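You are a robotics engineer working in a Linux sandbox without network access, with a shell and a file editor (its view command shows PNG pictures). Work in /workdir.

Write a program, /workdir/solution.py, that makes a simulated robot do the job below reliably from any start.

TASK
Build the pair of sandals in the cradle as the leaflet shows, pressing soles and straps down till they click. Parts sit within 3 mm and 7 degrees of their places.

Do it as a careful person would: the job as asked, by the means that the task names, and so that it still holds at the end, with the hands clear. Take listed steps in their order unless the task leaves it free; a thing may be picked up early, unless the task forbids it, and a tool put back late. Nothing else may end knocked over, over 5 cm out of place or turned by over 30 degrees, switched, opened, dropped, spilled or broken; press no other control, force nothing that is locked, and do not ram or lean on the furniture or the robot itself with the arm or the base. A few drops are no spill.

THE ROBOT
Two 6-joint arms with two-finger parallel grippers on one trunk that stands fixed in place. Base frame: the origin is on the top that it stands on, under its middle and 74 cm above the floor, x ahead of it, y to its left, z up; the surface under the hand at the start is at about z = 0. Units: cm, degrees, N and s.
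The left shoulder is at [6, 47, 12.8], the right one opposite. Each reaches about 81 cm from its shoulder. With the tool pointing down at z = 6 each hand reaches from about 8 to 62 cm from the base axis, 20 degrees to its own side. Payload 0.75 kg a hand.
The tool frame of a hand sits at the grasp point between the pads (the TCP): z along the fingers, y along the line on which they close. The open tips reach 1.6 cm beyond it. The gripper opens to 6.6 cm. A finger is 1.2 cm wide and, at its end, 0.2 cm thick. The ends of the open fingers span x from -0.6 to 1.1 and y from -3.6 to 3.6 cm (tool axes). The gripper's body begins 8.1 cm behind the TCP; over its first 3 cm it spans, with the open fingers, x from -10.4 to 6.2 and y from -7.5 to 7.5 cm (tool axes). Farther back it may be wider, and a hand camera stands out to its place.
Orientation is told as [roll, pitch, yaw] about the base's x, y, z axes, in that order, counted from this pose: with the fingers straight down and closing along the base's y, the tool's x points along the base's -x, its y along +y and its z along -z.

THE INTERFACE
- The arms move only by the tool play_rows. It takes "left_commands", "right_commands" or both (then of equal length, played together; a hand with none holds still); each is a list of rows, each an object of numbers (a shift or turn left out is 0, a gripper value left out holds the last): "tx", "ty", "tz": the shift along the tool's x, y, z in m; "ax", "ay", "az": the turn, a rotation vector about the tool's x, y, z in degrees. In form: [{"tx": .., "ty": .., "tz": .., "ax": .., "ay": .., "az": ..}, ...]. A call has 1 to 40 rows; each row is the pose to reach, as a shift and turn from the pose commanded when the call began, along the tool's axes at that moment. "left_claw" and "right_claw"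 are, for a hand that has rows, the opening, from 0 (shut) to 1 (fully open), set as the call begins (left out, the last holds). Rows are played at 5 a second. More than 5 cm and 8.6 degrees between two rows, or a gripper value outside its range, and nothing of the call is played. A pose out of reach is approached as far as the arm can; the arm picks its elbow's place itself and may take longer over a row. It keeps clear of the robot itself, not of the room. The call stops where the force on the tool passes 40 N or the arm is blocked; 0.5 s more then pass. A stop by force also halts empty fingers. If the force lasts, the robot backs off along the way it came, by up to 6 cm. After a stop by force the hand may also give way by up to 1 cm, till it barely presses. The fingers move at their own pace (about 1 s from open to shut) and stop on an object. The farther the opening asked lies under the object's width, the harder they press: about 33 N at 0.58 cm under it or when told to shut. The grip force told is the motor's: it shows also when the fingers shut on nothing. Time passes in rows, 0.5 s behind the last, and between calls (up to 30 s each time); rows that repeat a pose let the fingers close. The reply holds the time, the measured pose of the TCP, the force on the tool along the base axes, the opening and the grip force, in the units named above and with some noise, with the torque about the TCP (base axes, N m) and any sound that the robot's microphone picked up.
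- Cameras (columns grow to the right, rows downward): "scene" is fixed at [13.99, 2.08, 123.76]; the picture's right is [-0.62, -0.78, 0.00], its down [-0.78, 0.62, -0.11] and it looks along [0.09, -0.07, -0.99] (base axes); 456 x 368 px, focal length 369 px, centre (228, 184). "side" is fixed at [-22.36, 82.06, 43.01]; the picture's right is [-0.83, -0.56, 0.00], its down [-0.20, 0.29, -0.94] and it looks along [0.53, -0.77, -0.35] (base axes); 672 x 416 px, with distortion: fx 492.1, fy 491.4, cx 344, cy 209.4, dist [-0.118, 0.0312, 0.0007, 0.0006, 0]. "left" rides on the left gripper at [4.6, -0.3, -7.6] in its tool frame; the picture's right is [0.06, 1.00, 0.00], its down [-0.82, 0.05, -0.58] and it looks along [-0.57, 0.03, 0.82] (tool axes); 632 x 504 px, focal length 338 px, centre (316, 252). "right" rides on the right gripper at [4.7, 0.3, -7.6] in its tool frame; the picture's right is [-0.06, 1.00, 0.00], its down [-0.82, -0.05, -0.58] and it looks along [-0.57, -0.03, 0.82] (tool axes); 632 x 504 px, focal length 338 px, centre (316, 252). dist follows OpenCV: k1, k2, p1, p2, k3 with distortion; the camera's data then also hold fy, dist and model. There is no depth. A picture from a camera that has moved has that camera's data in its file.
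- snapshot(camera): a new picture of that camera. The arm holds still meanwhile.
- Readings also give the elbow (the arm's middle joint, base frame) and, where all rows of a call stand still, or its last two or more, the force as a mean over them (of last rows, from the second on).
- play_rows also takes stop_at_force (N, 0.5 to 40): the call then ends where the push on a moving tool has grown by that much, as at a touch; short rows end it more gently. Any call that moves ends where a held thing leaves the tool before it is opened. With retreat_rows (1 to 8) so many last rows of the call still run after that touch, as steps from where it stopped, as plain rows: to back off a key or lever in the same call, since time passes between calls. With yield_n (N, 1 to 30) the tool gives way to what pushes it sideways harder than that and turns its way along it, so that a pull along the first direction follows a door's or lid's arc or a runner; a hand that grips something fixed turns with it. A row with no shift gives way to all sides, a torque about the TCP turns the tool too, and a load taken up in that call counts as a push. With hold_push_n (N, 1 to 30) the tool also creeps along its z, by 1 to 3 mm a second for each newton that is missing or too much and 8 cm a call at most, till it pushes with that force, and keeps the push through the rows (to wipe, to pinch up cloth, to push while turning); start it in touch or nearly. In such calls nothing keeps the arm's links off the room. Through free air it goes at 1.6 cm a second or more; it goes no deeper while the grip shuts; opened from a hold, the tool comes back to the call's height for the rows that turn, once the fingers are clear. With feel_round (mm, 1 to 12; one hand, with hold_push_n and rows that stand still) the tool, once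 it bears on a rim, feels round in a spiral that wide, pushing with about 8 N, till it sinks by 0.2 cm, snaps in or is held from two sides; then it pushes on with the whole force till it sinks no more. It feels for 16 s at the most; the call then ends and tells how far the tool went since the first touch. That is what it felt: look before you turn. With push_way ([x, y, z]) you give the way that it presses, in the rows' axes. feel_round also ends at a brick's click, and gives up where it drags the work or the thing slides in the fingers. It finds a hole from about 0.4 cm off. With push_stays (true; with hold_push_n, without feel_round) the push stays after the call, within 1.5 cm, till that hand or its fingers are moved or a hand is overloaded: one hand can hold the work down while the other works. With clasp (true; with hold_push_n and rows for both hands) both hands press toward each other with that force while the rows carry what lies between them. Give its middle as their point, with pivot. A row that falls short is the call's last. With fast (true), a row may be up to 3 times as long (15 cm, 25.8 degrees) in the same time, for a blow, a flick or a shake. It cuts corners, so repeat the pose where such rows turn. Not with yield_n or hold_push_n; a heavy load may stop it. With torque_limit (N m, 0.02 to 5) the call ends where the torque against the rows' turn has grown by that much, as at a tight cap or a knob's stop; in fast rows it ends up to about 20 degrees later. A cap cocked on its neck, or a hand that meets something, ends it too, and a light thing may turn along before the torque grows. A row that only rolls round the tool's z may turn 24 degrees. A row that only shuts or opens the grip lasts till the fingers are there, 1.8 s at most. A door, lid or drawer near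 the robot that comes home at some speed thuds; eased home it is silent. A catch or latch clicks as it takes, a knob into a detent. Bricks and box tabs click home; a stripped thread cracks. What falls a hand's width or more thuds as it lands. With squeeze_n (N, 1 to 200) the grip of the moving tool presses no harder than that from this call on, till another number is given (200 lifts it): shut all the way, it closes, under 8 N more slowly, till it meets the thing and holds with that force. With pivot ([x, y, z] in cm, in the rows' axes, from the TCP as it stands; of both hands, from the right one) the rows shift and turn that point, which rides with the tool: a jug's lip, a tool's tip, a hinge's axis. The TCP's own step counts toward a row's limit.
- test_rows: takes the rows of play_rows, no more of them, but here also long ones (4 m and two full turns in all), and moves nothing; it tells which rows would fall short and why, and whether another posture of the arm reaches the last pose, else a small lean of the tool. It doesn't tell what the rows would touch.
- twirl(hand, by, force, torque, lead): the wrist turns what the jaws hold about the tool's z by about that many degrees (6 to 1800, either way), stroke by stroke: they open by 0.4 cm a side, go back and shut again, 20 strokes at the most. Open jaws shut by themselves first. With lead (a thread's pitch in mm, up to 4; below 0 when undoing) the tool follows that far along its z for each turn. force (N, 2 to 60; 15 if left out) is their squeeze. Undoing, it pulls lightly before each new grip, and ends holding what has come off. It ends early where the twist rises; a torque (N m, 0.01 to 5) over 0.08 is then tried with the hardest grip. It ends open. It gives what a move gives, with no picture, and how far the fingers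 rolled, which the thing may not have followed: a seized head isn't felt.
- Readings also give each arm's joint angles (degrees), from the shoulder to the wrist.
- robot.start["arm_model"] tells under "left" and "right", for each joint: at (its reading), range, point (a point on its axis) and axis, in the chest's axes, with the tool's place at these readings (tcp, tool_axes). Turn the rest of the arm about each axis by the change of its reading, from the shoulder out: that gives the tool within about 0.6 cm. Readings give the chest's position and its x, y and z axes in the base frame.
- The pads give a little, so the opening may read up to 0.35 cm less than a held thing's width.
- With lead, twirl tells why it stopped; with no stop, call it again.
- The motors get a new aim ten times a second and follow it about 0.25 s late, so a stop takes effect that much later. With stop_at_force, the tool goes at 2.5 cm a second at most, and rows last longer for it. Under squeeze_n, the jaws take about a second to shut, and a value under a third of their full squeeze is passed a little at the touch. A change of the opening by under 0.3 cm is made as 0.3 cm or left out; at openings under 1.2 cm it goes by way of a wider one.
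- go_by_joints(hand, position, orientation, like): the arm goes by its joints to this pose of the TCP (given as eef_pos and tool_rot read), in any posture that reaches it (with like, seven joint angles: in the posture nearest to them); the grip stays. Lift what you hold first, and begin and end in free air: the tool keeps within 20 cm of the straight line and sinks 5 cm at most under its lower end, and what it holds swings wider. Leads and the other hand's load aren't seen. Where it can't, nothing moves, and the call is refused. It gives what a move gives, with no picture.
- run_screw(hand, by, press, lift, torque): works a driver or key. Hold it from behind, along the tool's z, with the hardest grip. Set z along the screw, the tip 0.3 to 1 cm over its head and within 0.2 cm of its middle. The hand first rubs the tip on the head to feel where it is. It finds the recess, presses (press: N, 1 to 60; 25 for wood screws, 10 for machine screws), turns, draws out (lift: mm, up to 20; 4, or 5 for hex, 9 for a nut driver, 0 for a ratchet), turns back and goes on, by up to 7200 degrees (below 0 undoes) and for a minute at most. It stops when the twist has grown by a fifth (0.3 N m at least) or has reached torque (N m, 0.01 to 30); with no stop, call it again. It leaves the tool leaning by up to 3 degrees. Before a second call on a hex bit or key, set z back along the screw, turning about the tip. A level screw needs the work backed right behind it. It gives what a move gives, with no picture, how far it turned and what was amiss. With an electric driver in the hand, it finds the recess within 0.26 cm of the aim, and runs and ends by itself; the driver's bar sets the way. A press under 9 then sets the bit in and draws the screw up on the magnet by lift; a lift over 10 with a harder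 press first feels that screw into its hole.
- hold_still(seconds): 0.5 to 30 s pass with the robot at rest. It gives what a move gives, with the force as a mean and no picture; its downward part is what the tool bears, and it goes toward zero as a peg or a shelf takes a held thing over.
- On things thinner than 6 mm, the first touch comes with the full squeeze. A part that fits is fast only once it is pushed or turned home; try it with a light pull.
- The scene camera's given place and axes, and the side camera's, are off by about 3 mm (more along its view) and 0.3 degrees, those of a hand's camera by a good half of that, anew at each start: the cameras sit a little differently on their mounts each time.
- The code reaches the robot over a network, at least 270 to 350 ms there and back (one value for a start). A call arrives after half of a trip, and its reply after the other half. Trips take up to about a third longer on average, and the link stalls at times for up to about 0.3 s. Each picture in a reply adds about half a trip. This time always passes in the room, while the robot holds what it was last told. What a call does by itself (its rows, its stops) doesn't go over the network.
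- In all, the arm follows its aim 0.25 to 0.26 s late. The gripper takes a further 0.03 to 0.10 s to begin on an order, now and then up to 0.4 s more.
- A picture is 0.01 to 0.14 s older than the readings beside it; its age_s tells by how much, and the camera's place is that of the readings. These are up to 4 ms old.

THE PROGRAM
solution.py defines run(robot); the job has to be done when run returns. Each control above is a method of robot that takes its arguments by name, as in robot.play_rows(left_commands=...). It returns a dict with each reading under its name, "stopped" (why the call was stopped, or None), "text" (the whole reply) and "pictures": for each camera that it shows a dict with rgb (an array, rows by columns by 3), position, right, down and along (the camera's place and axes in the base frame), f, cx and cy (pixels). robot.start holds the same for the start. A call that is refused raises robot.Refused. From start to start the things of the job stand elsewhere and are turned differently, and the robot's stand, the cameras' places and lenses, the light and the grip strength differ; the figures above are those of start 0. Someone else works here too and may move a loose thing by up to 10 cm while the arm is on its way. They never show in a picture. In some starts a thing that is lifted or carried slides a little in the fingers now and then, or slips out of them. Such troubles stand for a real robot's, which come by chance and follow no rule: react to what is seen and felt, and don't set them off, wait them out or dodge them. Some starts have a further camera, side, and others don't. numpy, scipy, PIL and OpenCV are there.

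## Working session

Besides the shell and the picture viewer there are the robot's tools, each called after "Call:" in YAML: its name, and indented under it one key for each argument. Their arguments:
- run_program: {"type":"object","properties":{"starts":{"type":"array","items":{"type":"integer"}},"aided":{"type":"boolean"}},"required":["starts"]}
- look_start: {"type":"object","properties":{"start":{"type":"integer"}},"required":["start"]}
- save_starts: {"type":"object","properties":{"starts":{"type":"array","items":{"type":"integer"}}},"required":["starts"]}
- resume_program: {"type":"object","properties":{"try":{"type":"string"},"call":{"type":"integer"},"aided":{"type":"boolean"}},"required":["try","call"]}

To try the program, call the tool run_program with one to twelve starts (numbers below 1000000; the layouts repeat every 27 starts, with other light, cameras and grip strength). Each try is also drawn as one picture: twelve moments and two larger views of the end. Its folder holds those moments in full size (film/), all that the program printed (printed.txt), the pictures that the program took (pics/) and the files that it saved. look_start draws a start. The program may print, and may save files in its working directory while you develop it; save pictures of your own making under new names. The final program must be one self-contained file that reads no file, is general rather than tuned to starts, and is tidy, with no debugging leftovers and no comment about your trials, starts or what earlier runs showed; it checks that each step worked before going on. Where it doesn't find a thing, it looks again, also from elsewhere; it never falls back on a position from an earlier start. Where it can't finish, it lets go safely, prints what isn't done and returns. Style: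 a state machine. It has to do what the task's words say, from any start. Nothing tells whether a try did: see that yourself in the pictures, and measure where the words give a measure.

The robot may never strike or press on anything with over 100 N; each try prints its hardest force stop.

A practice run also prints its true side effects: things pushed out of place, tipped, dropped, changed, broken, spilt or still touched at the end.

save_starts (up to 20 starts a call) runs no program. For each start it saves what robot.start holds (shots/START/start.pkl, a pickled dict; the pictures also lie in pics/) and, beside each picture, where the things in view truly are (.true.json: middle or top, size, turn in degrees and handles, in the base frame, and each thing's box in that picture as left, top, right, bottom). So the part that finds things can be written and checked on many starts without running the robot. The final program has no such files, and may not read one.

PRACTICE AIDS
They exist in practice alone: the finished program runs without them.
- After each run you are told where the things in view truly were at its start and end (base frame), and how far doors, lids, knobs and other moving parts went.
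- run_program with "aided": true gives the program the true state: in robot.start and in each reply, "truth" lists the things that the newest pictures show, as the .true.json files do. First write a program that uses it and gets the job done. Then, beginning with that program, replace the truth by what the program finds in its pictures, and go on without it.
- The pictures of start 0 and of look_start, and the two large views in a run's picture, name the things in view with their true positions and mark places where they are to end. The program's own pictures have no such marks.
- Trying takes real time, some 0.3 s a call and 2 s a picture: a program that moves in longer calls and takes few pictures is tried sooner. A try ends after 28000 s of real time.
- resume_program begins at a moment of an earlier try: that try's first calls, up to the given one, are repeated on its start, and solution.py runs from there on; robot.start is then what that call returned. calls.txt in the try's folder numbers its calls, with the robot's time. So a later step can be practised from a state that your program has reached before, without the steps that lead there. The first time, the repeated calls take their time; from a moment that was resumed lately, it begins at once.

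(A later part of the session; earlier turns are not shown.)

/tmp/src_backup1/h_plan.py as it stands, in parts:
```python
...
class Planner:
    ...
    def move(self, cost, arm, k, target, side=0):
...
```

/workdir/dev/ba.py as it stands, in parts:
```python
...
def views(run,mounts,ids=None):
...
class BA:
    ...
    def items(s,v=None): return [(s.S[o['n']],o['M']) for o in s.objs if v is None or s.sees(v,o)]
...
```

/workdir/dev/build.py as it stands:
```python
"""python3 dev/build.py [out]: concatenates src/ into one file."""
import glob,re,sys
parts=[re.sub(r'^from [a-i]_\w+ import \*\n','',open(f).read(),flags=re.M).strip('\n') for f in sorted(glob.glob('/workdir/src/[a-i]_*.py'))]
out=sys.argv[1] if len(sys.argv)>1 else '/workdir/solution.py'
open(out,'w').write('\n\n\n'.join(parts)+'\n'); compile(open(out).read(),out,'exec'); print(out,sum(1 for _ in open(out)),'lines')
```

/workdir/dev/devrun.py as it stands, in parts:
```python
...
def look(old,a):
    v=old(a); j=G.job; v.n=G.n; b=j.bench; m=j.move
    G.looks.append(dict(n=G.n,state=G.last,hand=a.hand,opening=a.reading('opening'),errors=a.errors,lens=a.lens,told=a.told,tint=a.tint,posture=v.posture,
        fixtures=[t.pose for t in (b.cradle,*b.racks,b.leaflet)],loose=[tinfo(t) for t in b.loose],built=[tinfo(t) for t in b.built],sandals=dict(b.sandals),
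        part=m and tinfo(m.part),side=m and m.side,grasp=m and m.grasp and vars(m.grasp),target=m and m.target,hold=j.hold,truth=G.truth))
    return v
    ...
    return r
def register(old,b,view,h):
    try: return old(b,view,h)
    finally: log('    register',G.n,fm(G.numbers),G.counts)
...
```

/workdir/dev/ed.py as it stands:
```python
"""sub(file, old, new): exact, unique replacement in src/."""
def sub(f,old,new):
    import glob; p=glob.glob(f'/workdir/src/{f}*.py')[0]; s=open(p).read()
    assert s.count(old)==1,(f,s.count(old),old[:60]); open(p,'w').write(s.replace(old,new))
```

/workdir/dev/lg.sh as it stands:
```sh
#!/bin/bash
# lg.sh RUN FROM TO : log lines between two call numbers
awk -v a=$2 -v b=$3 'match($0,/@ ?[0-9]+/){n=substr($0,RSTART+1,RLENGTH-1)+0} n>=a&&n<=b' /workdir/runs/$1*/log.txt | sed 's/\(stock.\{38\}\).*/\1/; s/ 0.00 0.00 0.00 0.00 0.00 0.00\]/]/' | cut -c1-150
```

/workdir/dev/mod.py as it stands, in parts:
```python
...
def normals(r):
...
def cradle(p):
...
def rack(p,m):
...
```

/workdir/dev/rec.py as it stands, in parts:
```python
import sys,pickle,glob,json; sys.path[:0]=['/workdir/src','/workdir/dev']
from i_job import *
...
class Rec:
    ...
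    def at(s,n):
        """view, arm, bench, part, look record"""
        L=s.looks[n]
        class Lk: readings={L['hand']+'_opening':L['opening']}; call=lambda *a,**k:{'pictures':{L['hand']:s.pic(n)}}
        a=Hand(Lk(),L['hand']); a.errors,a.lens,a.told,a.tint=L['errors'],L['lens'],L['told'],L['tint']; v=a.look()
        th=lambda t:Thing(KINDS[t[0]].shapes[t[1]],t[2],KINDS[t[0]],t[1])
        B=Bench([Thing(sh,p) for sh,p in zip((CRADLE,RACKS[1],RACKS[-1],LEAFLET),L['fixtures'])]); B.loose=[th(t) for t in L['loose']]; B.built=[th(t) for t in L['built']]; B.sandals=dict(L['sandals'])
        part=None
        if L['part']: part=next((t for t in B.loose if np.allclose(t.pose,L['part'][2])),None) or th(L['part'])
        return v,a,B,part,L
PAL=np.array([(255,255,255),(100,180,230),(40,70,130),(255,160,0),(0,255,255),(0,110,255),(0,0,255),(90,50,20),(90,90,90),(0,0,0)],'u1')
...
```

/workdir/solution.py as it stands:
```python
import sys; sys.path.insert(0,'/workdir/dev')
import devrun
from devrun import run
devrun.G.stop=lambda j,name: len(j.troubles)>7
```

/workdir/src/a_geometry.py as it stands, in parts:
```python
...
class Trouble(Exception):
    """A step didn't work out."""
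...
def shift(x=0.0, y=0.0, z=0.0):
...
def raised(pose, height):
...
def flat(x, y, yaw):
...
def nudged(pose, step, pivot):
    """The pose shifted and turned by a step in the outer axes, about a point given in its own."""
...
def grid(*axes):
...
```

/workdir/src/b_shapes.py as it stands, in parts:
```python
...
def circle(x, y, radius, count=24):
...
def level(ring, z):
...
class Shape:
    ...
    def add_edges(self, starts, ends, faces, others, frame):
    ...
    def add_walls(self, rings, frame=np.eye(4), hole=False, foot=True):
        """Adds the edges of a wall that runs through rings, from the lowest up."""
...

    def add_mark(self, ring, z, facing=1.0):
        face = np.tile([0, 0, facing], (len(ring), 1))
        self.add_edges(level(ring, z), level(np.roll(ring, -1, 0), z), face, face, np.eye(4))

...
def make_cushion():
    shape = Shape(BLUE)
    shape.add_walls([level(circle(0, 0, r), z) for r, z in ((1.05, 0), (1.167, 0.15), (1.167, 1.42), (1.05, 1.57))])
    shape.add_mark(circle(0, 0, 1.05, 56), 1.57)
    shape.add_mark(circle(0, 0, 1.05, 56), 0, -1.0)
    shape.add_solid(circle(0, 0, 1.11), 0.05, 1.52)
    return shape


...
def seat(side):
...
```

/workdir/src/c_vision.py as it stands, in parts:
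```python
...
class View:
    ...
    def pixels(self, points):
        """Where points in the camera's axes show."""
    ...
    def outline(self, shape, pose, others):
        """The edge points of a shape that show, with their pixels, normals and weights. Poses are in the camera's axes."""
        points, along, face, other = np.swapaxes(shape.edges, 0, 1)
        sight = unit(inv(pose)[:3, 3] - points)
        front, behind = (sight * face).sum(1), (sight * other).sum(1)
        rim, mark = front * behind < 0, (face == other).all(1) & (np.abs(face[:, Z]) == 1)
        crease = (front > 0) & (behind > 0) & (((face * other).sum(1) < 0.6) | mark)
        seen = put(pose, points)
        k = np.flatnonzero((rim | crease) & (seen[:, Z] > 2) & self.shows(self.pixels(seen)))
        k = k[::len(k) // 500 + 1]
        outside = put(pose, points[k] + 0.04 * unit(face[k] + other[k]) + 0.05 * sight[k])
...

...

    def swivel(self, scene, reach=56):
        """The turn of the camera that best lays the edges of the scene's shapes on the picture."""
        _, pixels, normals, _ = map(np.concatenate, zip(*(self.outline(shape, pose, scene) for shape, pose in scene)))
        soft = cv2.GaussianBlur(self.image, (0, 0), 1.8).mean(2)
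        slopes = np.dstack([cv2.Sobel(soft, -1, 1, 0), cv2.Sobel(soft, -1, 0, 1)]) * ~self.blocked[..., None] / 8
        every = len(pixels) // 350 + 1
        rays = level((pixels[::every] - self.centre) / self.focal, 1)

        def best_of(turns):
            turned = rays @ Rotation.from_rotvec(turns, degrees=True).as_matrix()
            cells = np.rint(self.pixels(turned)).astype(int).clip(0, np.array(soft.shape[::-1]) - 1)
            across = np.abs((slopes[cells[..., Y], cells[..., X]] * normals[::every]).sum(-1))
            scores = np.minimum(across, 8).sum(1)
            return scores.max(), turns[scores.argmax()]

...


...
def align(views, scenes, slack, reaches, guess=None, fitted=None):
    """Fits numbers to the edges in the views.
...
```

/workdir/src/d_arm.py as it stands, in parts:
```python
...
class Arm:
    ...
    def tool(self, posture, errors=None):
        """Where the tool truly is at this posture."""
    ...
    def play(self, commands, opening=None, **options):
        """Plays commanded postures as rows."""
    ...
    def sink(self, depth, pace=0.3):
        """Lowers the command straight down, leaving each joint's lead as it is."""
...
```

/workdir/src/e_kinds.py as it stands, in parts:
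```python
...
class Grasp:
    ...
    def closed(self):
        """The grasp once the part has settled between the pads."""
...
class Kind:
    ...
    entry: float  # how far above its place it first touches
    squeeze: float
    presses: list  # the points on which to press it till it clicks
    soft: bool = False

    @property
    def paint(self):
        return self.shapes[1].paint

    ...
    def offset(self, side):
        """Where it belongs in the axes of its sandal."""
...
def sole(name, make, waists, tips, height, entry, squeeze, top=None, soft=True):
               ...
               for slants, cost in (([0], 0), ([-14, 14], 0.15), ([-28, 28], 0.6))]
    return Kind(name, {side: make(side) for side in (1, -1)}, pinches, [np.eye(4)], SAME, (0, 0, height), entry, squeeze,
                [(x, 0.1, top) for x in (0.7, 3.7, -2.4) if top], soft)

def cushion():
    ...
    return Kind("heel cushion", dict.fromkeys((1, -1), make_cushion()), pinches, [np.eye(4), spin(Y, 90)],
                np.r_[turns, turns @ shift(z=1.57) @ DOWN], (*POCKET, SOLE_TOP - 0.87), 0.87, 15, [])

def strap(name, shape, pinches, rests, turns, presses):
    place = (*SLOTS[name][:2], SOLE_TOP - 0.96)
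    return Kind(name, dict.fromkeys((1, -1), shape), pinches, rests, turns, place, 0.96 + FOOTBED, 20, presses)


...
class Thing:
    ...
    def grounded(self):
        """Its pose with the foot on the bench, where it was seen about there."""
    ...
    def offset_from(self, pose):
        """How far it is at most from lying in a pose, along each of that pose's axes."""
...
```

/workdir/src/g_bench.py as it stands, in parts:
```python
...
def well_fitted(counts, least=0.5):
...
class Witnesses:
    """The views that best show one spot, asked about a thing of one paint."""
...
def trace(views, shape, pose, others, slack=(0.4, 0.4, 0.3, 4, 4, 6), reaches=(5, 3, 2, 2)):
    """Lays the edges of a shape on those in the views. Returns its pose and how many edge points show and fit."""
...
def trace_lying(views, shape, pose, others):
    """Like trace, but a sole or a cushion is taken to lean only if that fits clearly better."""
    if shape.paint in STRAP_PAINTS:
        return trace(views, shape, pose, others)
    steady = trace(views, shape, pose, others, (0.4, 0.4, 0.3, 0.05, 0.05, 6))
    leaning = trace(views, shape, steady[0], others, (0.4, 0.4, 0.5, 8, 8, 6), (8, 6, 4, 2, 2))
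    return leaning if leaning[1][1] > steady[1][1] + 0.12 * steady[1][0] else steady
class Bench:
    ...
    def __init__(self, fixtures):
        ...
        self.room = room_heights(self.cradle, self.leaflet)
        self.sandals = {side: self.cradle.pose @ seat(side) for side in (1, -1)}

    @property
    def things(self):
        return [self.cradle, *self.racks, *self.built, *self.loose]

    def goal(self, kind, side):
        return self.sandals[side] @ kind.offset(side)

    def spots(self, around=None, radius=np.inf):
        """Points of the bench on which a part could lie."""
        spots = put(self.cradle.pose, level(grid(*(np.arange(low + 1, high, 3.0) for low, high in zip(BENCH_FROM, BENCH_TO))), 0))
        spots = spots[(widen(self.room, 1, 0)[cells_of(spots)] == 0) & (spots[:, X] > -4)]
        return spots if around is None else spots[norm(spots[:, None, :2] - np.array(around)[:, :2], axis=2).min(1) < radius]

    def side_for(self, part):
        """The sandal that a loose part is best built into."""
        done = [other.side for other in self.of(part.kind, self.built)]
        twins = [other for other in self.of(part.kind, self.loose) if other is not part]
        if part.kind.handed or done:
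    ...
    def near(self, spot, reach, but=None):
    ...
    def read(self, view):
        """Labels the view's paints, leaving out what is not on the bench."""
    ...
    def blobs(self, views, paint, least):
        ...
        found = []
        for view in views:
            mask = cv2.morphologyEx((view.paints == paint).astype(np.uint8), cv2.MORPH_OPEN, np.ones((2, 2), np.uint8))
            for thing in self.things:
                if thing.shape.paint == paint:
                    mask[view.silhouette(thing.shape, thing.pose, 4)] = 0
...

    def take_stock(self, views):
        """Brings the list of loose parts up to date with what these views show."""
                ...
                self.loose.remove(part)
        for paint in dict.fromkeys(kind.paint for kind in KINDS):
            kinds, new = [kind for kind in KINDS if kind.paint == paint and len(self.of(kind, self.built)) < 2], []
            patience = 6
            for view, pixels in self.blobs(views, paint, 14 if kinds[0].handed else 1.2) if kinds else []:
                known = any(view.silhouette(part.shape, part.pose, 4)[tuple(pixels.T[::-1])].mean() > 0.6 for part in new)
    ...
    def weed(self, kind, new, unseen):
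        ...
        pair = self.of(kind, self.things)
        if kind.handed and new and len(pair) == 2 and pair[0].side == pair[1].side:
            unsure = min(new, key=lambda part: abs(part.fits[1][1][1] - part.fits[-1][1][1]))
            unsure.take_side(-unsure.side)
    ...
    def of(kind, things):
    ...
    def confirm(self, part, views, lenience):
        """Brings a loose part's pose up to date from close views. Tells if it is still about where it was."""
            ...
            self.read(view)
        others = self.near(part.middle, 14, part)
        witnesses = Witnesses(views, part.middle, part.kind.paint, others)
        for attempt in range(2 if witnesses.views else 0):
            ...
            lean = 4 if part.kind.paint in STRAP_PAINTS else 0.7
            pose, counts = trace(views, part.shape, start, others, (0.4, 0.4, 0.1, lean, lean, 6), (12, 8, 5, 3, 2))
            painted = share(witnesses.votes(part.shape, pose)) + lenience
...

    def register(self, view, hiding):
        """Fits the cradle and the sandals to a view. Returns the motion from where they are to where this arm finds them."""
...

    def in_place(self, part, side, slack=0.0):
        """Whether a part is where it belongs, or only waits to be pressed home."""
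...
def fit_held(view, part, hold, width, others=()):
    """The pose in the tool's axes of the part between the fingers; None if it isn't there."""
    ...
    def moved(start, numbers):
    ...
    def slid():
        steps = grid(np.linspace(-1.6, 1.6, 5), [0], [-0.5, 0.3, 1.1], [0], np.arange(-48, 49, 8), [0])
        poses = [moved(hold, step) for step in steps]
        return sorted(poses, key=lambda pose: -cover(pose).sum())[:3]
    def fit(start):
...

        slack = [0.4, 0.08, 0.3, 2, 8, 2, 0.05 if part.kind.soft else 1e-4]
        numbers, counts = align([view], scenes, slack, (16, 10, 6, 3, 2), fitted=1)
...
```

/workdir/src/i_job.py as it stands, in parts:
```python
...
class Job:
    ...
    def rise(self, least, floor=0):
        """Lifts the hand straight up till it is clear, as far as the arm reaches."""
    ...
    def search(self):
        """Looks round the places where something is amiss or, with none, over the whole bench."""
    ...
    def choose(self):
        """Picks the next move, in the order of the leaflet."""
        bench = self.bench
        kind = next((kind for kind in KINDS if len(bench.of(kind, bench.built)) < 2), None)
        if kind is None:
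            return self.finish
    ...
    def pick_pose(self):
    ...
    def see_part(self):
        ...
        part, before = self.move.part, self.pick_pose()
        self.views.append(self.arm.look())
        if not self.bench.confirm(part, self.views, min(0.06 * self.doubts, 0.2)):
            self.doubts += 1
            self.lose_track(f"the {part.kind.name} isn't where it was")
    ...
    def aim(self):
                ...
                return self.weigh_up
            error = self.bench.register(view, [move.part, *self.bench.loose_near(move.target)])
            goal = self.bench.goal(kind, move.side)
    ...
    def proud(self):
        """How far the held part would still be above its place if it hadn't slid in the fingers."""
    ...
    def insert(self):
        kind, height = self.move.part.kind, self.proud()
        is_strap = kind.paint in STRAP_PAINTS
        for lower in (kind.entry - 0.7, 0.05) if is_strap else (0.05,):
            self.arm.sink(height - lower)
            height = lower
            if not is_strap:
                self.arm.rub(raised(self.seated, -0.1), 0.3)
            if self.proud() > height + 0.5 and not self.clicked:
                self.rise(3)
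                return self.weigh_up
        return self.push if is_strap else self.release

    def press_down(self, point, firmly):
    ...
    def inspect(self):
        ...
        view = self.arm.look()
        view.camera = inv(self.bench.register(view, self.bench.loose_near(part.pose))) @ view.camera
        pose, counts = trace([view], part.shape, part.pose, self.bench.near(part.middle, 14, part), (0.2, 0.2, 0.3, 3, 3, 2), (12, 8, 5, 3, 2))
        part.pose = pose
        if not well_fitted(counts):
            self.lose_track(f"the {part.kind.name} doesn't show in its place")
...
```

View /workdir/pics/a.png

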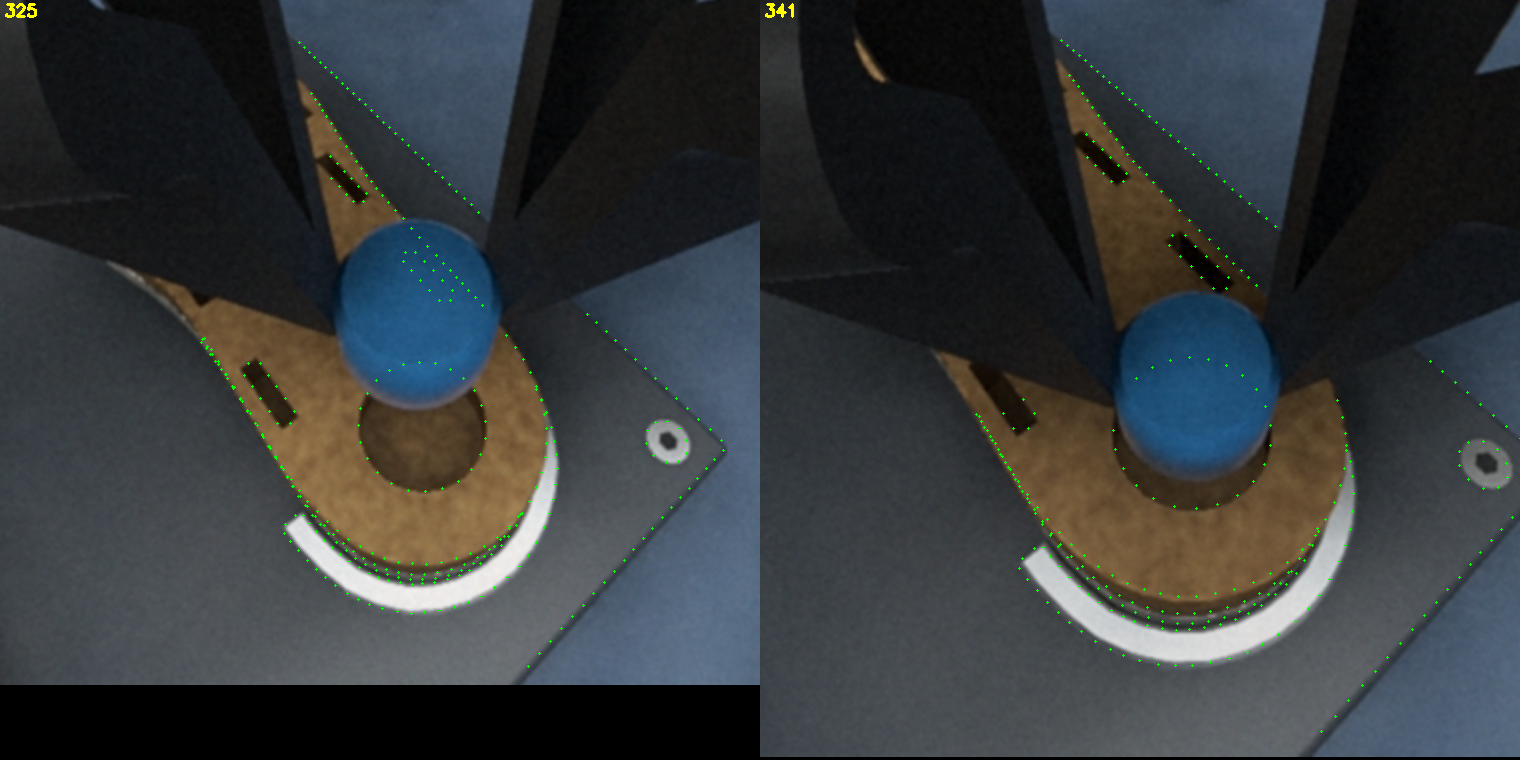

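```bash
cd /workdir; cat > /tmp/e.py <<'E'
import sys,re; sys.path.insert(0,'/workdir/dev')
from ed import sub
sub('b_','''    def add_mark(self, ring, z, facing=1.0):
        face = np.tile([0, 0, facing], (len(ring), 1))
        self.add_edges(level(ring, z), level(np.roll(ring, -1, 0), z), face, face, np.eye(4))''','''    def add_mark(self, ring, z):
        top = np.tile([0, 0, 1.0], (len(ring), 1))
        self.add_edges(level(ring, z), level(np.roll(ring, -1, 0), z), top, top, np.eye(4))''')
sub('b_','''    shape.add_walls([level(circle(0, 0, r), z) for r, z in ((1.05, 0), (1.167, 0.15), (1.167, 1.42), (1.05, 1.57))])
    shape.add_mark(circle(0, 0, 1.05, 56), 1.57)
    shape.add_mark(circle(0, 0, 1.05, 56), 0, -1.0)
''','''    shape.add_walls([level(circle(0, 0, r, 60), z) for r, z in ((1.05, 0), (1.167, 0.14), (1.167, 1.43), (1.05, 1.57))])
''')
sub('c_','''(face == other).all(1) & (np.abs(face[:, Z]) == 1)''','''(face == other).all(1) & (face[:, Z] == 1)''')
sub('c_','''    def swivel(self, scene, reach=56):''','''    def slopes(self, blur):
        soft = cv2.GaussianBlur(self.image, (0, 0), blur).mean(2)
        return np.dstack([cv2.Sobel(soft, -1, 1, 0), cv2.Sobel(soft, -1, 0, 1)]) * ~self.blocked[..., None] / 8

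    def on_edges(self, slopes, points, normals):
        """For each set of points in the camera's axes, how well it lies on edges that run across these normals."""
        cells = np.rint(self.pixels(points)).astype(int).clip(0, np.array(self.blocked.shape[::-1]) - 1)
        return np.minimum(np.abs((slopes[cells[..., Y], cells[..., X]] * normals).sum(-1)), 8).sum(-1)

    def swivel(self, scene, reach=56):''')
sub('c_','''        soft = cv2.GaussianBlur(self.image, (0, 0), 1.8).mean(2)
        slopes = np.dstack([cv2.Sobel(soft, -1, 1, 0), cv2.Sobel(soft, -1, 0, 1)]) * ~self.blocked[..., None] / 8
        every = len(pixels) // 350 + 1
''','''        slopes, every = self.slopes(1.8), len(pixels) // 350 + 1
''')
sub('c_','''            turned = rays @ Rotation.from_rotvec(turns, degrees=True).as_matrix()
            cells = np.rint(self.pixels(turned)).astype(int).clip(0, np.array(soft.shape[::-1]) - 1)
            across = np.abs((slopes[cells[..., Y], cells[..., X]] * normals[::every]).sum(-1))
            scores = np.minimum(across, 8).sum(1)
''','''            scores = self.on_edges(slopes, rays @ Rotation.from_rotvec(turns, degrees=True).as_matrix(), normals[::every])
''')
s=open('/workdir/src/g_bench.py').read()
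a=s.index('    def register(self'); b=s.index('    def in_place(')
s=s[:a]+'''    def register(self, view, side, hiding):
        """Fits the cradle and a sandal, which has some play in it, to a view.

        Returns the motion from where that sandal should be to where this arm finds it.
        """
        back, pivot, sandal = inv(view.camera), view.camera[:3, 3] + 14 * view.camera[:3, Z], self.cradle.pose @ seat(side)
        fixed = [self.cradle, *(rack for rack in self.racks if norm(rack.middle - pivot) < 30)]
        own = [part for part in self.built if part.side == side]
        hiding = [*hiding, *(part for part in self.built if part.side != side)]

        def motion(numbers, play):
            return nudged(np.eye(4), numbers[:6], pivot) @ sandal @ flat(*play) @ inv(sandal)

        def scenes(numbers):
            motions = (motion(numbers, (0, 0, 0)), fixed), (motion(numbers, numbers[6:]), own), (np.eye(4), hiding)
            return [[(thing.shape, back @ moved @ thing.pose) for moved, things in motions for thing in things]]

        slack = [0.15, 0.15, 0.1, 0.25, 0.25, 0.25, 0.08, 0.08, 0.5]
        numbers, _ = align([view], scenes, slack, (9, 5, 3), fitted=len(fixed) + len(own))
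        if own:
            scene = scenes(numbers)[0]
            outlines = [view.outline(shape, pose, scene) for shape, pose in scene[len(fixed):][:len(own)]]
            points = np.concatenate([put(part.pose, outline[0]) for part, outline in zip(own, outlines)])
            plays = grid(np.linspace(-0.3, 0.3, 15), np.linspace(-0.3, 0.3, 15), np.linspace(-1.5, 1.5, 11))
            scores = view.on_edges(view.slopes(0.8), put(back @ motion(numbers, plays.T), points),
                                   np.concatenate([outline[2] for outline in outlines]))
            numbers[6:] = plays[np.argmax(scores - 10 * ((plays / slack[6:]) ** 2).sum(1) ** 0.5)]
        numbers, counts = align([view], scenes, slack, (3, 2, 2), numbers, len(fixed) + len(own))
        if not well_fitted(counts[0], 0.45):
            raise Trouble("the cradle doesn't look as it should")
        return motion(numbers, numbers[6:])

'''+s[b:]
open('/workdir/src/g_bench.py','w').write(s)
sub('g_','''        self.sandals = {side: self.cradle.pose @ seat(side) for side in (1, -1)}
''','')
sub('g_','''self.sandals[side] @ kind.offset(side)''','''self.cradle.pose @ seat(side) @ kind.offset(side)''')
sub('i_','''self.bench.register(view, [move.part,''','''self.bench.register(view, move.side, [move.part,''')
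sub('i_','''self.bench.register(view, self.bench.loose_near''','''self.bench.register(view, self.move.side, self.bench.loose_near''')
# freedom
sub('e_k','''    soft: bool = False

''','''    soft: bool = False
    distinct: tuple = (1,) * 6  # how well its outline tells each of the six numbers of its pose

''')
sub('e_k','''0.87, 15, [])''','''0.87, 15, [], distinct=(1, 1, 0.1, 0.02, 0.02, 1))''')
sub('g_','''others, (0.4, 0.4, 0.1, lean, lean, 6), (12, 8, 5, 3, 2))''','''others, np.multiply((0.4, 0.4, 0.1, lean, lean, 6), part.kind.distinct), (12, 8, 5, 3, 2))''')
sub('g_','''slack = [0.4, 0.08, 0.3, 2, 8, 2, 0.05 if part.kind.soft else 1e-4]''','''slack = [*np.multiply([0.4, 0.08, 0.3, 2, 8, 2], part.kind.distinct), 0.05 if part.kind.soft else 1e-4]''')
sub('g_','''np.arange(-48, 49, 8), [0])
        poses = [moved(hold, step) for step in steps]''','''np.arange(-48, 49, 8), [0])
        poses = [moved(hold, step * part.kind.distinct) for step in steps]''')
sub('i_','''        pose, counts = trace([view], part.shape, part.pose, self.bench.near(part.middle, 14, part), (0.2, 0.2, 0.3, 3, 3, 2), (12, 8, 5, 3, 2))
        part.pose = pose
''','''        part.pose, counts = trace([view], part.shape, part.pose, self.bench.near(part.middle, 14, part),
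                                  np.multiply((0.2, 0.2, 0.3, 3, 3, 2), part.kind.distinct), (12, 8, 5, 3, 2))
''')
sub('g_','''    if shape.paint in STRAP_PAINTS:
        return trace(views, shape, pose, others)
    steady = trace(views, shape, pose, others, (0.4, 0.4, 0.3, 0.05, 0.05, 6))
''','''    if shape.paint in STRAP_PAINTS:
        return trace(views, shape, pose, others)
    steady = trace(views, shape, pose, others, (0.4, 0.4, 0.3, 0.05, 0.05, 6))
''')
for f in('rec','devrun'):
    p=f'/workdir/dev/{f}.py'; s=open(p).read()
    s=s.replace("; B.sandals=dict(L['sandals'])","").replace(",sandals=dict(b.sandals)","").replace("def register(old,b,view,h):\n    try: return old(b,view,h)","def register(old,b,*h):\n    try: return old(b,*h)")
    s=s.replace("    part=None\n","    part=None\n        for t in B.built: t.pose=B.goal(t.kind,t.side)\n") if f=='rec' else s
    open(p,'w').write(s)
E
python3 /tmp/e.py; cat > /tmp/v.py <<'E'
import sys,re,time; sys.path.insert(0,'/workdir/dev')
from rec import *
import g_bench
old=g_bench.align
def al(*a,**k):
    global C,N; r=old(*a,**k); C=r[1].sum(0); N=r[0]; return r
g_bench.align=al
for run in sys.argv[1:]:
    R=Rec(run); olds={int(m.group(1)):m.group(2) for m in re.finditer(r'register (\d+) \[.*?\] (\[.*?\])',open(R.dir+'/log.txt').read())}
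    for n in olds:
        v,a,B,part,L=R.at(n)
        if len(B.built)<2 or run=='019' and n<700: continue
        if L['hold'] is not None: part.pose=v.camera@inv(a.lens)@L['hold']
        t0=time.time(); m=B.register(v,L['side'],[part]); nm={1:'left',-1:'right'}[L['side']]+' outsole'
        print(n,L['side'],part.kind.name[:10],olds[n],C,N[:6],N[6:],[t['centre'][:2] for t in L['truth'] if t['name']==nm],f'{time.time()-t0:.1f}')
E
python3 /tmp/v.py 021_start4 019
```

```text
216 1 cork midso [171 123] [133 107] [ 0.05 -0.05  0.   -0.01  0.07  0.04] [0. 0. 0.] [[32.2, 2.5]] 0.1
223 1 cork midso [204 171] [178 145] [ 0.07 -0.08  0.01  0.06  0.07 -0.02] [-0.01 -0.03 -0.07] [[32.2, 2.5]] 0.1
229 1 cork midso [307 247] [264 221] [ 0.07 -0.07 -0.02  0.09  0.1   0.05] [-0.01 -0.05 -0.06] [[32.2, 2.5]] 0.1
261 -1 cork midso [169 141] [29 27] [-0.05  0.02 -0.05 -0.02  0.03  0.03] [0. 0. 0.] [[32.2, -8.5]] 0.0
268 -1 cork midso [61 56] [35 30] [ 0.04  0.01 -0.04 -0.03  0.    0.04] [0. 0. 0.] [[32.2, -8.5]] 0.0
274 -1 cork midso [177 167] [66 66] [ 0.12  0.07 -0.05 -0.21 -0.02 -0.09] [0. 0. 0.] [[32.2, -8.6]] 0.0
325 -1 heel cushi [722 627] [589 502] [-0.08  0.21  0.05 -0.5  -0.3  -0.22] [-0.04 -0.07 -0.04] [[32.2, -8.6]] 0.1
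341 -1 heel cushi [590 420] [566 451] [-0.05  0.22  0.03 -0.52 -0.3  -0.25] [-0.04 -0.08  0.  ] [[32.2, -8.6]] 0.1
351 -1 heel cushi [608 414] [565 437] [-0.07  0.18  0.03 -0.53 -0.31 -0.22] [-0.05 -0.08 -0.04] [[32.2, -8.6]] 0.1
357 -1 heel cushi [552 348] [397 324] [-0.06  0.19  0.04 -0.47 -0.26 -0.18] [ 0.   -0.   -0.52] [[32.3, -8.5]] 0.1
373 -1 heel cushi [326 163] [273 226] [ 0.    0.2   0.06 -0.11 -0.24 -0.07] [-0.01 -0.   -0.51] [[32.3, -8.5]] 0.1
383 -1 heel cushi [327 166] [274 231] [-0.03  0.19  0.05 -0.08 -0.24 -0.08] [-0.01 -0.   -0.56] [[32.3, -8.5]] 0.1
420 -1 heel cushi [510 349] [402 349] [-0.16  0.11 -0.06 -0.11 -0.41 -0.02] [ 0.1   0.03 -0.64] [[32.3, -8.5]] 0.1
427 -1 heel cushi [451 294] [402 337] [-0.14  0.06 -0.05 -0.03 -0.54  0.02] [ 0.09  0.03 -0.59] [[32.3, -8.5]] 0.1
440 -1 heel cushi [429 271] [369 302] [-0.17  0.1  -0.04 -0.1  -0.5   0.01] [ 0.1   0.02 -0.62] [[32.3, -8.5]] 0.1
456 -1 heel cushi [434 286] [384 314] [-0.15  0.11 -0.02 -0.15 -0.47 -0.  ] [ 0.1   0.02 -0.56] [[32.3, -8.5]] 0.1
462 -1 heel cushi [745 586] [644 569] [-0.15  0.11 -0.03 -0.26 -0.48  0.04] [ 0.07  0.03 -0.35] [[32.3, -8.5]] 0.2
506 1 heel cushi [301 271] [169 166] [ 0.01 -0.05  0.06  0.11 -0.1  -0.05] [ 0.01 -0.04  0.32] [[32.2, 2.5]] 0.1
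522 1 heel cushi [199 187] [127 124] [ 0.   -0.07  0.09  0.05 -0.02  0.  ] [ 0.03 -0.02  0.31] [[32.2, 2.5]] 0.1
529 1 heel cushi [191 172] [127 124] [ 0.07 -0.09  0.09  0.03 -0.12  0.01] [-0.04 -0.03  0.26] [[32.2, 2.5]] 0.1
535 1 heel cushi [293 269] [185 178] [ 0.07 -0.06  0.1   0.1  -0.11  0.06] [-0.04 -0.03  0.32] [[32.2, 2.5]] 0.1
724 1 heel cushi [696 574] [573 474] [ 0.01 -0.12  0.03  0.25 -0.21  0.18] [0.03 0.01 0.06] [[32.3, 2.5]] 0.1
740 1 heel cushi [658 540] [590 476] [-0.   -0.09  0.02  0.26 -0.2   0.2 ] [0.03 0.03 0.17] [[32.3, 2.5]] 0.1
756 1 heel cushi [611 486] [545 412] [ 0.   -0.09  0.04  0.29 -0.2   0.19] [-0.04  0.03  0.31] [[32.3, 2.5]] 0.1
766 1 heel cushi [631 503] [590 453] [ 0.   -0.08  0.02  0.29 -0.24  0.19] [0.03 0.03 0.14] [[32.3, 2.5]] 0.1
771 1 heel cushi [929 744] [831 660] [-0.02 -0.11  0.04  0.32 -0.24  0.2 ] [ 0.01  0.04 -0.17] [[32.2, 2.5]] 0.1
783 1 footbed [288 238] [217 188] [-0.04 -0.06 -0.02  0.16 -0.39  0.06] [-0.07 -0.03  0.04] [[32.2, 2.5]] 0.1
787 1 footbed [298 228] [254 194] [-0.03 -0.08  0.    0.25 -0.43  0.06] [-0.04  0.   -0.43] [[32.2, 2.5]] 0.1
792 1 footbed [305 245] [209 176] [-0.06 -0.1   0.02  0.22 -0.34  0.08] [-0.06 -0.03  0.2 ] [[32.2, 2.5]] 0.1
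808 1 footbed [297 233] [256 194] [-0.03 -0.08 -0.01  0.28 -0.4   0.06] [-0.05 -0.01  0.04] [[32.2, 2.5]] 0.1
813 1 footbed [474 359] [375 283] [-0.08 -0.11  0.06  0.28 -0.21  0.13] [-0.05  0.02 -0.13] [[32.2, 2.5]] 0.1
860 -1 footbed [417 358] [266 224] [ 0.    0.06 -0.   -0.19 -0.3   0.02] [ 0.05 -0.01  0.22] [[32.3, -8.6]] 0.1
876 -1 footbed [364 273] [263 196] [-0.    0.09  0.02 -0.23 -0.39  0.  ] [ 0.06 -0.01  0.38] [[32.3, -8.6]] 0.1
880 -1 footbed [384 308] [310 234] [ 0.01  0.05 -0.04 -0.27 -0.37 -0.11] [ 0.08  0.   -0.04] [[32.3, -8.6]] 0.1
885 -1 footbed [583 481] [437 368] [-0.04  0.05  0.06 -0.21 -0.23  0.08] [ 0.05 -0.01  0.09] [[32.2, -8.6]] 0.1
931 -1 toe strap [442 352] [363 288] [-0.02  0.12  0.09 -0.4  -0.16 -0.14] [0.02 0.03 0.03] [[32.3, -8.6]] 0.1
```

```bash
cd /workdir; cat > /tmp/e.py <<'E'
import sys,re; sys.path.insert(0,'/workdir/dev')
from ed import sub
s=open('/workdir/src/g_bench.py').read()
a=s.index('    def register(self'); b=s.index('    def in_place(')
s=s[:a]+'''    def register(self, view, side, hiding):
        """Fits the cradle and the sandals, which have some play in it, to a view.

        Returns the motion from where the sandal of this side should be to where this arm finds it.
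        """
        back, pivot = inv(view.camera), view.camera[:3, 3] + 14 * view.camera[:3, Z]
        own = [part for part in self.built if part.side == side]
        things = [*own, *(part for part in self.built if part.side != side), self.cradle,
                  *(rack for rack in self.racks if norm(rack.middle - pivot) < 30)]

        def motion(numbers, which, play):
            sandal = self.cradle.pose @ seat(which)
            return nudged(np.eye(4), numbers[:6], pivot) @ sandal @ flat(*play) @ inv(sandal)

        def scenes(numbers):
            motions = {which: motion(numbers, which, play) for which, play in ((side, numbers[6:9]), (-side, numbers[9:]), (0, (0, 0, 0)))}
            return [[*((thing.shape, back @ motions[thing.side] @ thing.pose) for thing in things),
                     *((thing.shape, back @ thing.pose) for thing in hiding)]]

        slack = [0.15, 0.15, 0.1, 0.25, 0.25, 0.25] + [0.08, 0.08, 0.5] * 2
        numbers, _ = align([view], scenes, slack, (9, 5, 3), fitted=len(things))
        if own:
            scene = scenes(numbers)[0]
            outlines = [view.outline(shape, pose, scene) for shape, pose in scene[:len(own)]]
            points = np.concatenate([put(part.pose, outline[0]) for part, outline in zip(own, outlines)])
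            plays = grid(np.linspace(-0.3, 0.3, 15), np.linspace(-0.3, 0.3, 15), np.linspace(-1.5, 1.5, 11))
            scores = view.on_edges(view.slopes(0.8), put(back @ motion(numbers, side, plays.T), points),
                                   np.concatenate([outline[2] for outline in outlines]))
            numbers[6:9] = plays[np.argmax(scores - 10 * norm(plays / slack[6:9], axis=1))]
        numbers, counts = align([view], scenes, slack, (3, 2, 2), numbers, len(things))
        if not well_fitted(counts[0], 0.45):
            raise Trouble("the cradle doesn't look as it should")
        return motion(numbers, side, numbers[6:9])

'''+s[b:]
open('/workdir/src/g_bench.py','w').write(s)
sub('g_','''        for paint in dict.fromkeys(kind.paint for kind in KINDS):
            kinds, new = [kind for kind in KINDS if kind.paint == paint and len(self.of(kind, self.built)) < 2], []
            patience = 6
''','''        seated = self.seated_parts(views)
        self.loose += seated
        for paint in dict.fromkeys(kind.paint for kind in KINDS):
            kinds = [kind for kind in KINDS if kind.paint == paint and len(self.of(kind, self.built)) < 2]
            new, patience = [part for part in seated if part.kind in kinds], 6
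''')
sub('g_','''    def take_stock(self, views):''','''    @property
    def due(self):
        """The kind whose turn it is."""
        return next((kind for kind in KINDS if len(self.of(kind, self.built)) < 2), None)

    def seated_parts(self, views):
        """The parts, not known so far, that show in the places that are to be filled next."""
        found = []
        for side in (1, -1):
            part = Thing(self.due.shapes[side], raised(self.goal(self.due, side), 0.1), self.due, side, weight=np.inf)
            part.fits = dict.fromkeys((1, -1), (part.pose, np.zeros(2)))
            if not any(norm(other.middle - part.middle) < 2 for other in self.of(self.due, self.things)):
                if self.confirm(part, Witnesses(views, part.middle, self.due.paint, [], 3).views, 0) and self.in_place(part, side, 0.2):
                    found.append(part)
        return found

    def take_stock(self, views):''')
sub('g_','''        if kind.handed and new and len(pair) == 2 and pair[0].side == pair[1].side:
''','''        new = [part for part in new if part.fits]
        if kind.handed and new and len(pair) == 2 and pair[0].side == pair[1].side:
''')
sub('g_','''            part.fits = dict.fromkeys((1, -1), (part.pose, np.zeros(2)))
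''','')
sub('g_','''        for view in views:
            self.read(view)
        others = self.near(part.middle, 14, part)
''','''        others = self.near(part.middle, 14, part)
''')
sub('i_','''        self.views.append(self.arm.look())
''','''        self.views.append(self.arm.look())
        self.bench.read(self.views[-1])
''')
sub('i_','''        bench = self.bench
        kind = next((kind for kind in KINDS if len(bench.of(kind, bench.built)) < 2), None)
''','''        bench, kind = self.bench, self.bench.due
''')
sub('i_','''        kind, height = self.move.part.kind, self.proud()
        is_strap = kind.paint in STRAP_PAINTS
        for lower in (kind.entry - 0.7, 0.05) if is_strap else (0.05,):
            self.arm.sink(height - lower)
            height = lower
            if not is_strap:
                self.arm.rub(raised(self.seated, -0.1), 0.3)
            if self.proud() > height + 0.5 and not self.clicked:
                self.rise(3)
                return self.weigh_up
        return self.push if is_strap else self.release
''','''        """Lowers the part by stages, rubbing it round where it may catch on an edge."""
        kind, height = self.move.part.kind, self.proud()
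        for lower, radius in kind.stages:
            self.arm.sink(height - lower)
            height = lower
            if kind.handed or self.proud() > height + 0.2 and radius:
                self.arm.rub(raised(self.seated, height - 0.1), radius)
            if self.proud() > height + 0.5 and not self.clicked:
                self.rise(3)
                return self.weigh_up
        return self.push if kind.paint in STRAP_PAINTS else self.release
''')
sub('e_k','''    squeeze: float
''','''    stages: list  # the heights above its place at which it may catch, each with the radius to rub it round
    squeeze: float
''')
sub('e_k','''(0, 0, height), entry, squeeze,
''','''(0, 0, height), entry, [(0, 0.3)], squeeze,
''')
sub('e_k','''0.87, 15, [], distinct''','''0.87, [(0.45, 0.45), (0.05, 0.2)], 15, [],
                distinct''')
sub('e_k','''0.96 + FOOTBED, 20, presses)''','''0.96 + FOOTBED,
                [(1.25, 0.25), (0.55, 0.25), (0.05, 0)], 20, presses)''')
E
python3 /tmp/e.py; cat > /tmp/v.py <<'E'
import sys,re,time; sys.path.insert(0,'/workdir/dev')
from rec import *
import g_bench
old=g_bench.align
def al(*a,**k):
    global C,N; r=old(*a,**k); C=r[1].sum(0); N=r[0]; return r
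g_bench.align=al
for run in sys.argv[1:]:
    R=Rec(run); hold=None; print(run)
    for n,L in R.looks.items():
        if not L['part'] or L['part'][0]!=2 or L['state']=='search' or run=='019' and 270<n<700: continue
        v,a,B,part,L=R.at(n); B.read(v)
        if L['hold'] is not None:
            if hold is None: hold=L['hold']
            h=fit_held(v,part,hold,2.33)
            if h is None: print(n,'NONE',C); continue
            c=C; hold=h; part.pose=v.camera@inv(a.lens)@h; s=f"held {put(h,part.shape.middle)}"
        elif L['state']=='inspect':
            hold=None; v.camera=inv(B.register(v,L['side'],[]))@v.camera; part.pose=B.goal(part.kind,L['side'])
            part.pose,c=trace([v],part.shape,part.pose,B.near(part.middle,14,part),np.multiply((0.2,0.2,0.3,3,3,2),part.kind.distinct),(12,8,5,3,2)); s=f"INSPECT {part.offset_from(B.goal(part.kind,L['side']))}"
        else: hold=None; s=f"confirm {B.confirm(part,[v],0)}"; c=C
        t=min((t for t in L['truth'] if 'cush' in t['name']),key=lambda t:norm(t['centre']-part.middle),default=None)
        print(n,s,c,t and (part.middle-t['centre']),t and t['tilt'])
E
python3 /tmp/v.py 021_start4 019 021_start1 | cut -c1-100 | head -75
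```

```text
021_start4
287 confirm False [60 31] [0.63 0.78 0.36] 0
294 confirm True [70 58] [0.7  0.71 0.34] 0
305 confirm True [60 44] [ 0.76  0.74 -0.07] 0
315 confirm True [70 54] [ 0.84  0.75 -0.06] 0
319 held [0.37 0.   2.01] [46 33] [ 0.94  0.76 -0.13] 0
321 held [ 0.49 -0.03  1.96] [47 31] [ 0.4   0.53 -0.46] 5
323 held [ 0.49 -0.03  1.95] [47 31] [ 0.44  0.56 -0.55] 5
325 held [ 0.51 -0.03  1.9 ] [47 35] [ 0.42  0.56 -0.4 ] 1
341 held [ 0.53 -0.02  1.85] [47 32] [ 0.44  0.55 -0.35] 2
351 held [ 0.55 -0.02  1.79] [47 35] [ 0.41  0.58 -0.32] 2
355 held [ 0.43 -0.01  1.74] [46 36] [ 0.46  0.57 -0.39] 12
357 held [ 0.43 -0.02  1.74] [45 40] [ 0.47  0.55 -0.44] 2
373 held [ 0.43 -0.01  1.74] [45 42] [ 0.53  0.52 -0.39] 2
383 held [ 0.42 -0.01  1.77] [46 42] [ 0.45  0.5  -0.47] 2
387 held [ 0.4  -0.04  1.76] [44 41] [ 0.46  0.51 -0.47] 2
389 held [ 0.4  -0.02  1.79] [46 34] [ 0.62  0.5  -0.31] 1
398 confirm True [60 39] [ 0.51  0.58 -0.07] 0
402 confirm True [70 64] [ 0.57  0.59 -0.06] 0
406 held [ 0.52 -0.02  2.05] [48 40] [ 0.55  0.52 -0.18] 0
408 held [ 0.53 -0.01  2.05] [48 46] [ 0.44  0.56 -0.24] 4
410 held [ 0.53 -0.02  2.05] [48 48] [ 0.36  0.56 -0.28] 4
412 held [ 0.53 -0.01  2.04] [48 48] [ 0.38  0.54 -0.24] 6
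414 held [ 0.53 -0.01  2.03] [48 48] [ 0.36  0.59 -0.27] 6
418 held [ 0.53 -0.02  2.04] [48 48] [ 0.33  0.55 -0.24] 6
420 held [ 0.54 -0.02  2.05] [48 48] [ 0.44  0.61 -0.32] 4
427 held [ 0.54 -0.02  2.05] [48 45] [ 0.43  0.49 -0.27] 3
440 held [ 0.53 -0.02  2.05] [48 47] [ 0.39  0.52 -0.29] 3
456 held [ 0.54 -0.01  2.05] [48 42] [ 0.42  0.57 -0.24] 3
462 INSPECT [0.03 0.   0.  ] [39 39] [ 0.43  0.43 -0.03] 0
465 confirm False [60 29] [0.13 0.53 0.85] 0
469 confirm False [70 37] [0.71 0.61 0.8 ] 0
487 confirm True [60 48] [-0.06  0.63 -0.06] 0
500 confirm True [61 52] [-0.07  0.53 -0.06] 0
504 held [0.18 0.02 2.06] [44 38] [-0.13  0.41 -0.28] 0
506 held [0.19 0.02 2.06] [44 40] [ 0.19  0.37 -0.19] 2
522 held [0.2  0.01 2.04] [44 38] [ 0.25  0.34 -0.25] 2
529 held [0.21 0.01 2.04] [44 39] [ 0.25  0.32 -0.2 ] 3
535 INSPECT [0.06 0.03 0.  ] [38 38] [ 0.32  0.55 -0.04] 0
540 confirm True [52 44] [0.45 0.69 0.22] 0
558 confirm True [38 34] [ 0.5  -0.04  0.33] 0
562 confirm False [36 18] [0.45 0.1  0.31] 0
582 confirm True [37 33] [ 0.38 -0.09  0.34] 0
589 confirm False [36 19] [0.38 0.03 0.34] 0
596 NONE [7 6]
019
238 confirm True [60 42] [-0.49 -0.11 -0.06] 0
246 confirm True [60 50] [-0.48 -0.13 -0.07] 0
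250 confirm True [70 53] [-0.5  -0.11 -0.06] 0
254 held [ 0.19 -0.01  2.06] [44 41] [-0.63  0.03 -0.12] 0
256 held [ 0.2  -0.01  2.05] [44 43] [-0.38  0.09 -0.36] 3
260 held [ 0.22 -0.02  2.03] [44 40] [-0.46 -0.01 -0.32] 0
265 INSPECT [0.02 0.06 0.  ] [39 39] [-0.36 -0.08 -0.03] 0
269 confirm True [60 36] [-0.29 -0.21 -0.06] 0
705 confirm True [60 37] [-0.35 -0.21 -0.07] 0
714 confirm True [60 38] [-0.35 -0.23 -0.07] 0
718 confirm True [70 64] [-0.32 -0.17 -0.06] 0
722 held [0.47 0.02 2.06] [47 43] [-0.29 -0.1  -0.26] 0
724 held [0.47 0.02 2.06] [47 43] [-0.2  -0.17 -0.34] 1
740 held [0.48 0.02 2.07] [48 43] [-0.2  -0.12 -0.28] 2
756 held [0.48 0.01 2.06] [47 38] [-0.29 -0.13 -0.27] 1
766 held [0.48 0.01 2.07] [47 43] [-0.27 -0.1  -0.32] 2
771 INSPECT [0.01 0.07 0.01] [39 39] [-0.36 -0.2  -0.04] 0
021_start1
255 confirm True [60 50] [-0.53 -0.14 -0.06] 0
259 confirm True [70 48] [-0.49 -0.12 -0.06] 0
263 held [ 0.36 -0.02  2.16] [47 43] [-0.57  0.06 -0.21] 0
266 held [ 0.37 -0.02  2.15] [46 37] [-0.16 -0.1  -0.53] 1
282 held [ 0.4  -0.02  2.08] [46 41] [-0.21 -0.11 -0.4 ] 2
288 INSPECT [0.03 0.02 0.  ] [39 39] [-0.31 -0.01 -0.04] 0
290 confirm False [60 35] [-0.72  0.08  0.91] 0
306 confirm True [60 40] [-0.28 -0.21 -0.06] 0
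310 confirm True [69 49] [-0.23 -0.21 -0.06] 0
314 held [0.31 0.02 2.  ] [45 43] [-0.22 -0.18 -0.02] 0
316 held [0.32 0.02 2.  ] [45 44] [-0.28 -0.22 -0.24] 1
```

```bash
cd /workdir; cat > /tmp/v.py <<'E'
import sys,re,time; sys.path.insert(0,'/workdir/dev')
from rec import *
for run in sys.argv[1:]:
    R=Rec(run); log=open(R.dir+'/log.txt').read()
    for n,L in R.looks.items():
        if L['state']!='weigh_up' or n-4 not in R.looks or R.looks[n-4]['state']!='take': continue
        v,a,B,part,L0=R.at(n-4); B.read(v); B.confirm(part,[v],0); pick=part.grounded@L0['grasp']['pose']; o=[]
        for m in (n-3,n-2):
            a.link.readings=R.rec[m]['r']; o.append(put(inv(pick)@a.pose,PAD)-PAD)
        t=min(L0['truth'],key=lambda t:norm(t['centre']-part.middle))
        print(n,part.kind.name[:10],*o,re.search(rf'held {n} (.*?\])',log).group(1)[:24],(put(part.grounded,part.shape.middle)-t['centre'])[2].round(2))
E
python3 /tmp/v.py 021_start4 019 021_start1
```

```text
107 outsole [-0.28  0.16  0.06] [-0.35  0.01  0.22] [0.53 -0.05 -0.18 0.59 0 0.06
169 outsole [ 0.07 -0.07 -0.01] [ 0.16 -0.06  0.04] [-0.08 -0.04 0.01 0.28 - -0.01
214 cork midso [0.09 0.14 0.13] [0.09 0.24 0.26] [-0.22 0.01 -0.24 0.12 - 0.04
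256 cork midso [ 0.05 -0.04 -0.  ] [ 0.01 -0.07  0.09] [0.12 0.01 -0.29 0.45 0. 0.04
319 heel cushi [-0.18 -0.02 -0.06] [-0.01 -0.1   0.16] [0.11 -0.02 -0.08 -0.16  -0.06
406 heel cushi [-0.12  0.06  0.05] [-0.17 -0.06  0.11] [0.14 -0.01 0.08 -0.70 - -0.06
504 heel cushi [ 0.17 -0.1   0.11] [ 0.2  -0.18  0.25] [-0.09 0.02 -0.12 -0.24  -0.06
103 outsole [-0.03  0.03 -0.02] [-0.1  -0.11  0.19] [0.07 -0.04 -0.18 0.48 - 0.03
137 outsole [-0.05  0.11  0.07] [0.01 0.24 0.2 ] [-0.03 0.05 -0.11 -0.10  0.03
170 cork midso [ 0.01  0.09 -0.01] [0.09 0.23 0.25] [-0.13 0.01 -0.14 0.67 0 0.05
211 cork midso [ 0.07 -0.01 -0.05] [0.03 0.01 0.04] [0.13 0.01 -0.08 -0.61 - 0.07
254 heel cushi [ 0.07 -0.07  0.  ] [ 0.04 -0.03  0.12] [-0.03 0.00 -0.35 -0.03  -0.06
535 heel cushi [0.02 0.05 0.02] [0.21 0.08 0.27] [-0.24 0.01 -0.46 -0.26  -0.06
722 heel cushi [-0.03 -0.09  0.05] [-0.13 -0.04  0.23] [0.18 0.02 -0.01 -0.07 1 -0.06
781 footbed [-0.07  0.02  0.01] [-0.06  0.13  0.09] [0.00 0.02 -0.02 -0.07 - -0.03
838 ankle stra [-0.05 -0.05 -0.06] [ 0.01 -0.06  0.08] [-0.01 0.05 -0.22 0.76 - -0.03
858 footbed [0.08 0.01 0.02] [ 0.08 -0.72  0.09] [-0.17 -0.05 -0.17 0.55  -0.01
907 toe strap [-0.02  0.    0.01] [0.06 0.02 0.1 ] [-0.07 -0.00 -0.26 0.18  -0.01
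928 toe strap [-0.01 -0.07  0.03] [-0.04 -0.03  0.04] [0.06 -0.00 -0.13 0.21 - 0.07
959 toe strap [-0.08  0.    0.1 ] [0.07 0.01 0.14] [0.11 0.00 -0.24 -0.01 - 0.01
980 toe strap [-0.05 -0.08  0.03] [-0.04  0.28  0.09] [-0.01 0.01 0.11 -0.38 6 0.05
105 outsole [0.05 0.07 0.01] [0.09 0.17 0.2 ] [-0.14 0.03 0.05 -0.58 - 0.04
129 outsole [-0.02  0.03 -0.  ] [-0.07  0.08  0.14] [0.05 0.05 -0.07 -0.42 - 0.03
151 cork midso [-0.03  0.07  0.04] [-0.02  0.15  0.14] [-0.02 0.01 -0.05 -0.13  0.05
186 cork midso [ 0.02 -0.05 -0.08] [-0.07 -0.05  0.01] [0.20 0.01 -0.02 -0.69 0 0.07
220 cork midso [-0.06 -0.04 -0.19] [-0.03 -0.06 -0.12] [-0.02 -0.02 0.05 -0.10  -0.08
263 heel cushi [-0.12  0.   -0.01] [-0.17  0.05  0.13] [0.20 -0.00 -0.36 -0.08  -0.06
314 heel cushi [-0.09  0.07 -0.05] [-0.02  0.13  0.04] [0.06 0.03 -0.22 0.44 1. -0.06
385 heel cushi [0.38 0.15 0.05] [0.38 0.02 0.11] [0.24 0.01 -0.26 0.24 -1 0.15
419 heel cushi [-0.02 -0.05  0.01] [-0.04 -0.13  0.17] [0.01 -0.01 -0.27 -0.13  -0.06
```

```bash
cd /workdir; cat > /tmp/e.py <<'E'
import sys,re; sys.path.insert(0,'/workdir/dev')
from ed import sub
sub('d_','''        self.play(self.command + postures[1:] - postures[0])''','''        self.play(self.command + np.r_[postures[1:], postures[[-1, -1]]] - postures[0])''')
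sub('d_','''                self.play([self.command + move / 2, self.command + move])''','''                self.play(self.command + np.outer([0.5, 1] if k else [0.5, 1, 1, 1], move))''')
sub('i_','''        arm.sink(miss[Z])
''','''        arm.sink(miss[Z] - 0.05)
''')
sub('i_','''        self.hold, self.attempts, self.doubts, self.clicks = inv(grasp.closed.pose), 0, 0, self.link.clicks
''','''        self.hold = shift(*(put(inv(arm.pose) @ self.pick_pose(), PAD) - PAD) * [1, 0, 1]) @ inv(grasp.closed.pose)
        self.attempts, self.doubts, self.clicks = 0, 0, self.link.clicks
''')
sub('i_','''            miss = put(arm.pose, PAD) - put(self.pick_pose(), PAD)''','''            miss = put(arm.tool(self.views[-1].posture), PAD) - put(self.pick_pose(), PAD)''')
sub('i_','''            miss = put(arm.pose, feet) - put(self.seated, feet)''','''            miss = put(arm.tool(view.posture), feet) - put(self.seated, feet)''')
E
python3 /tmp/e.py
```

```text
(no output)
```

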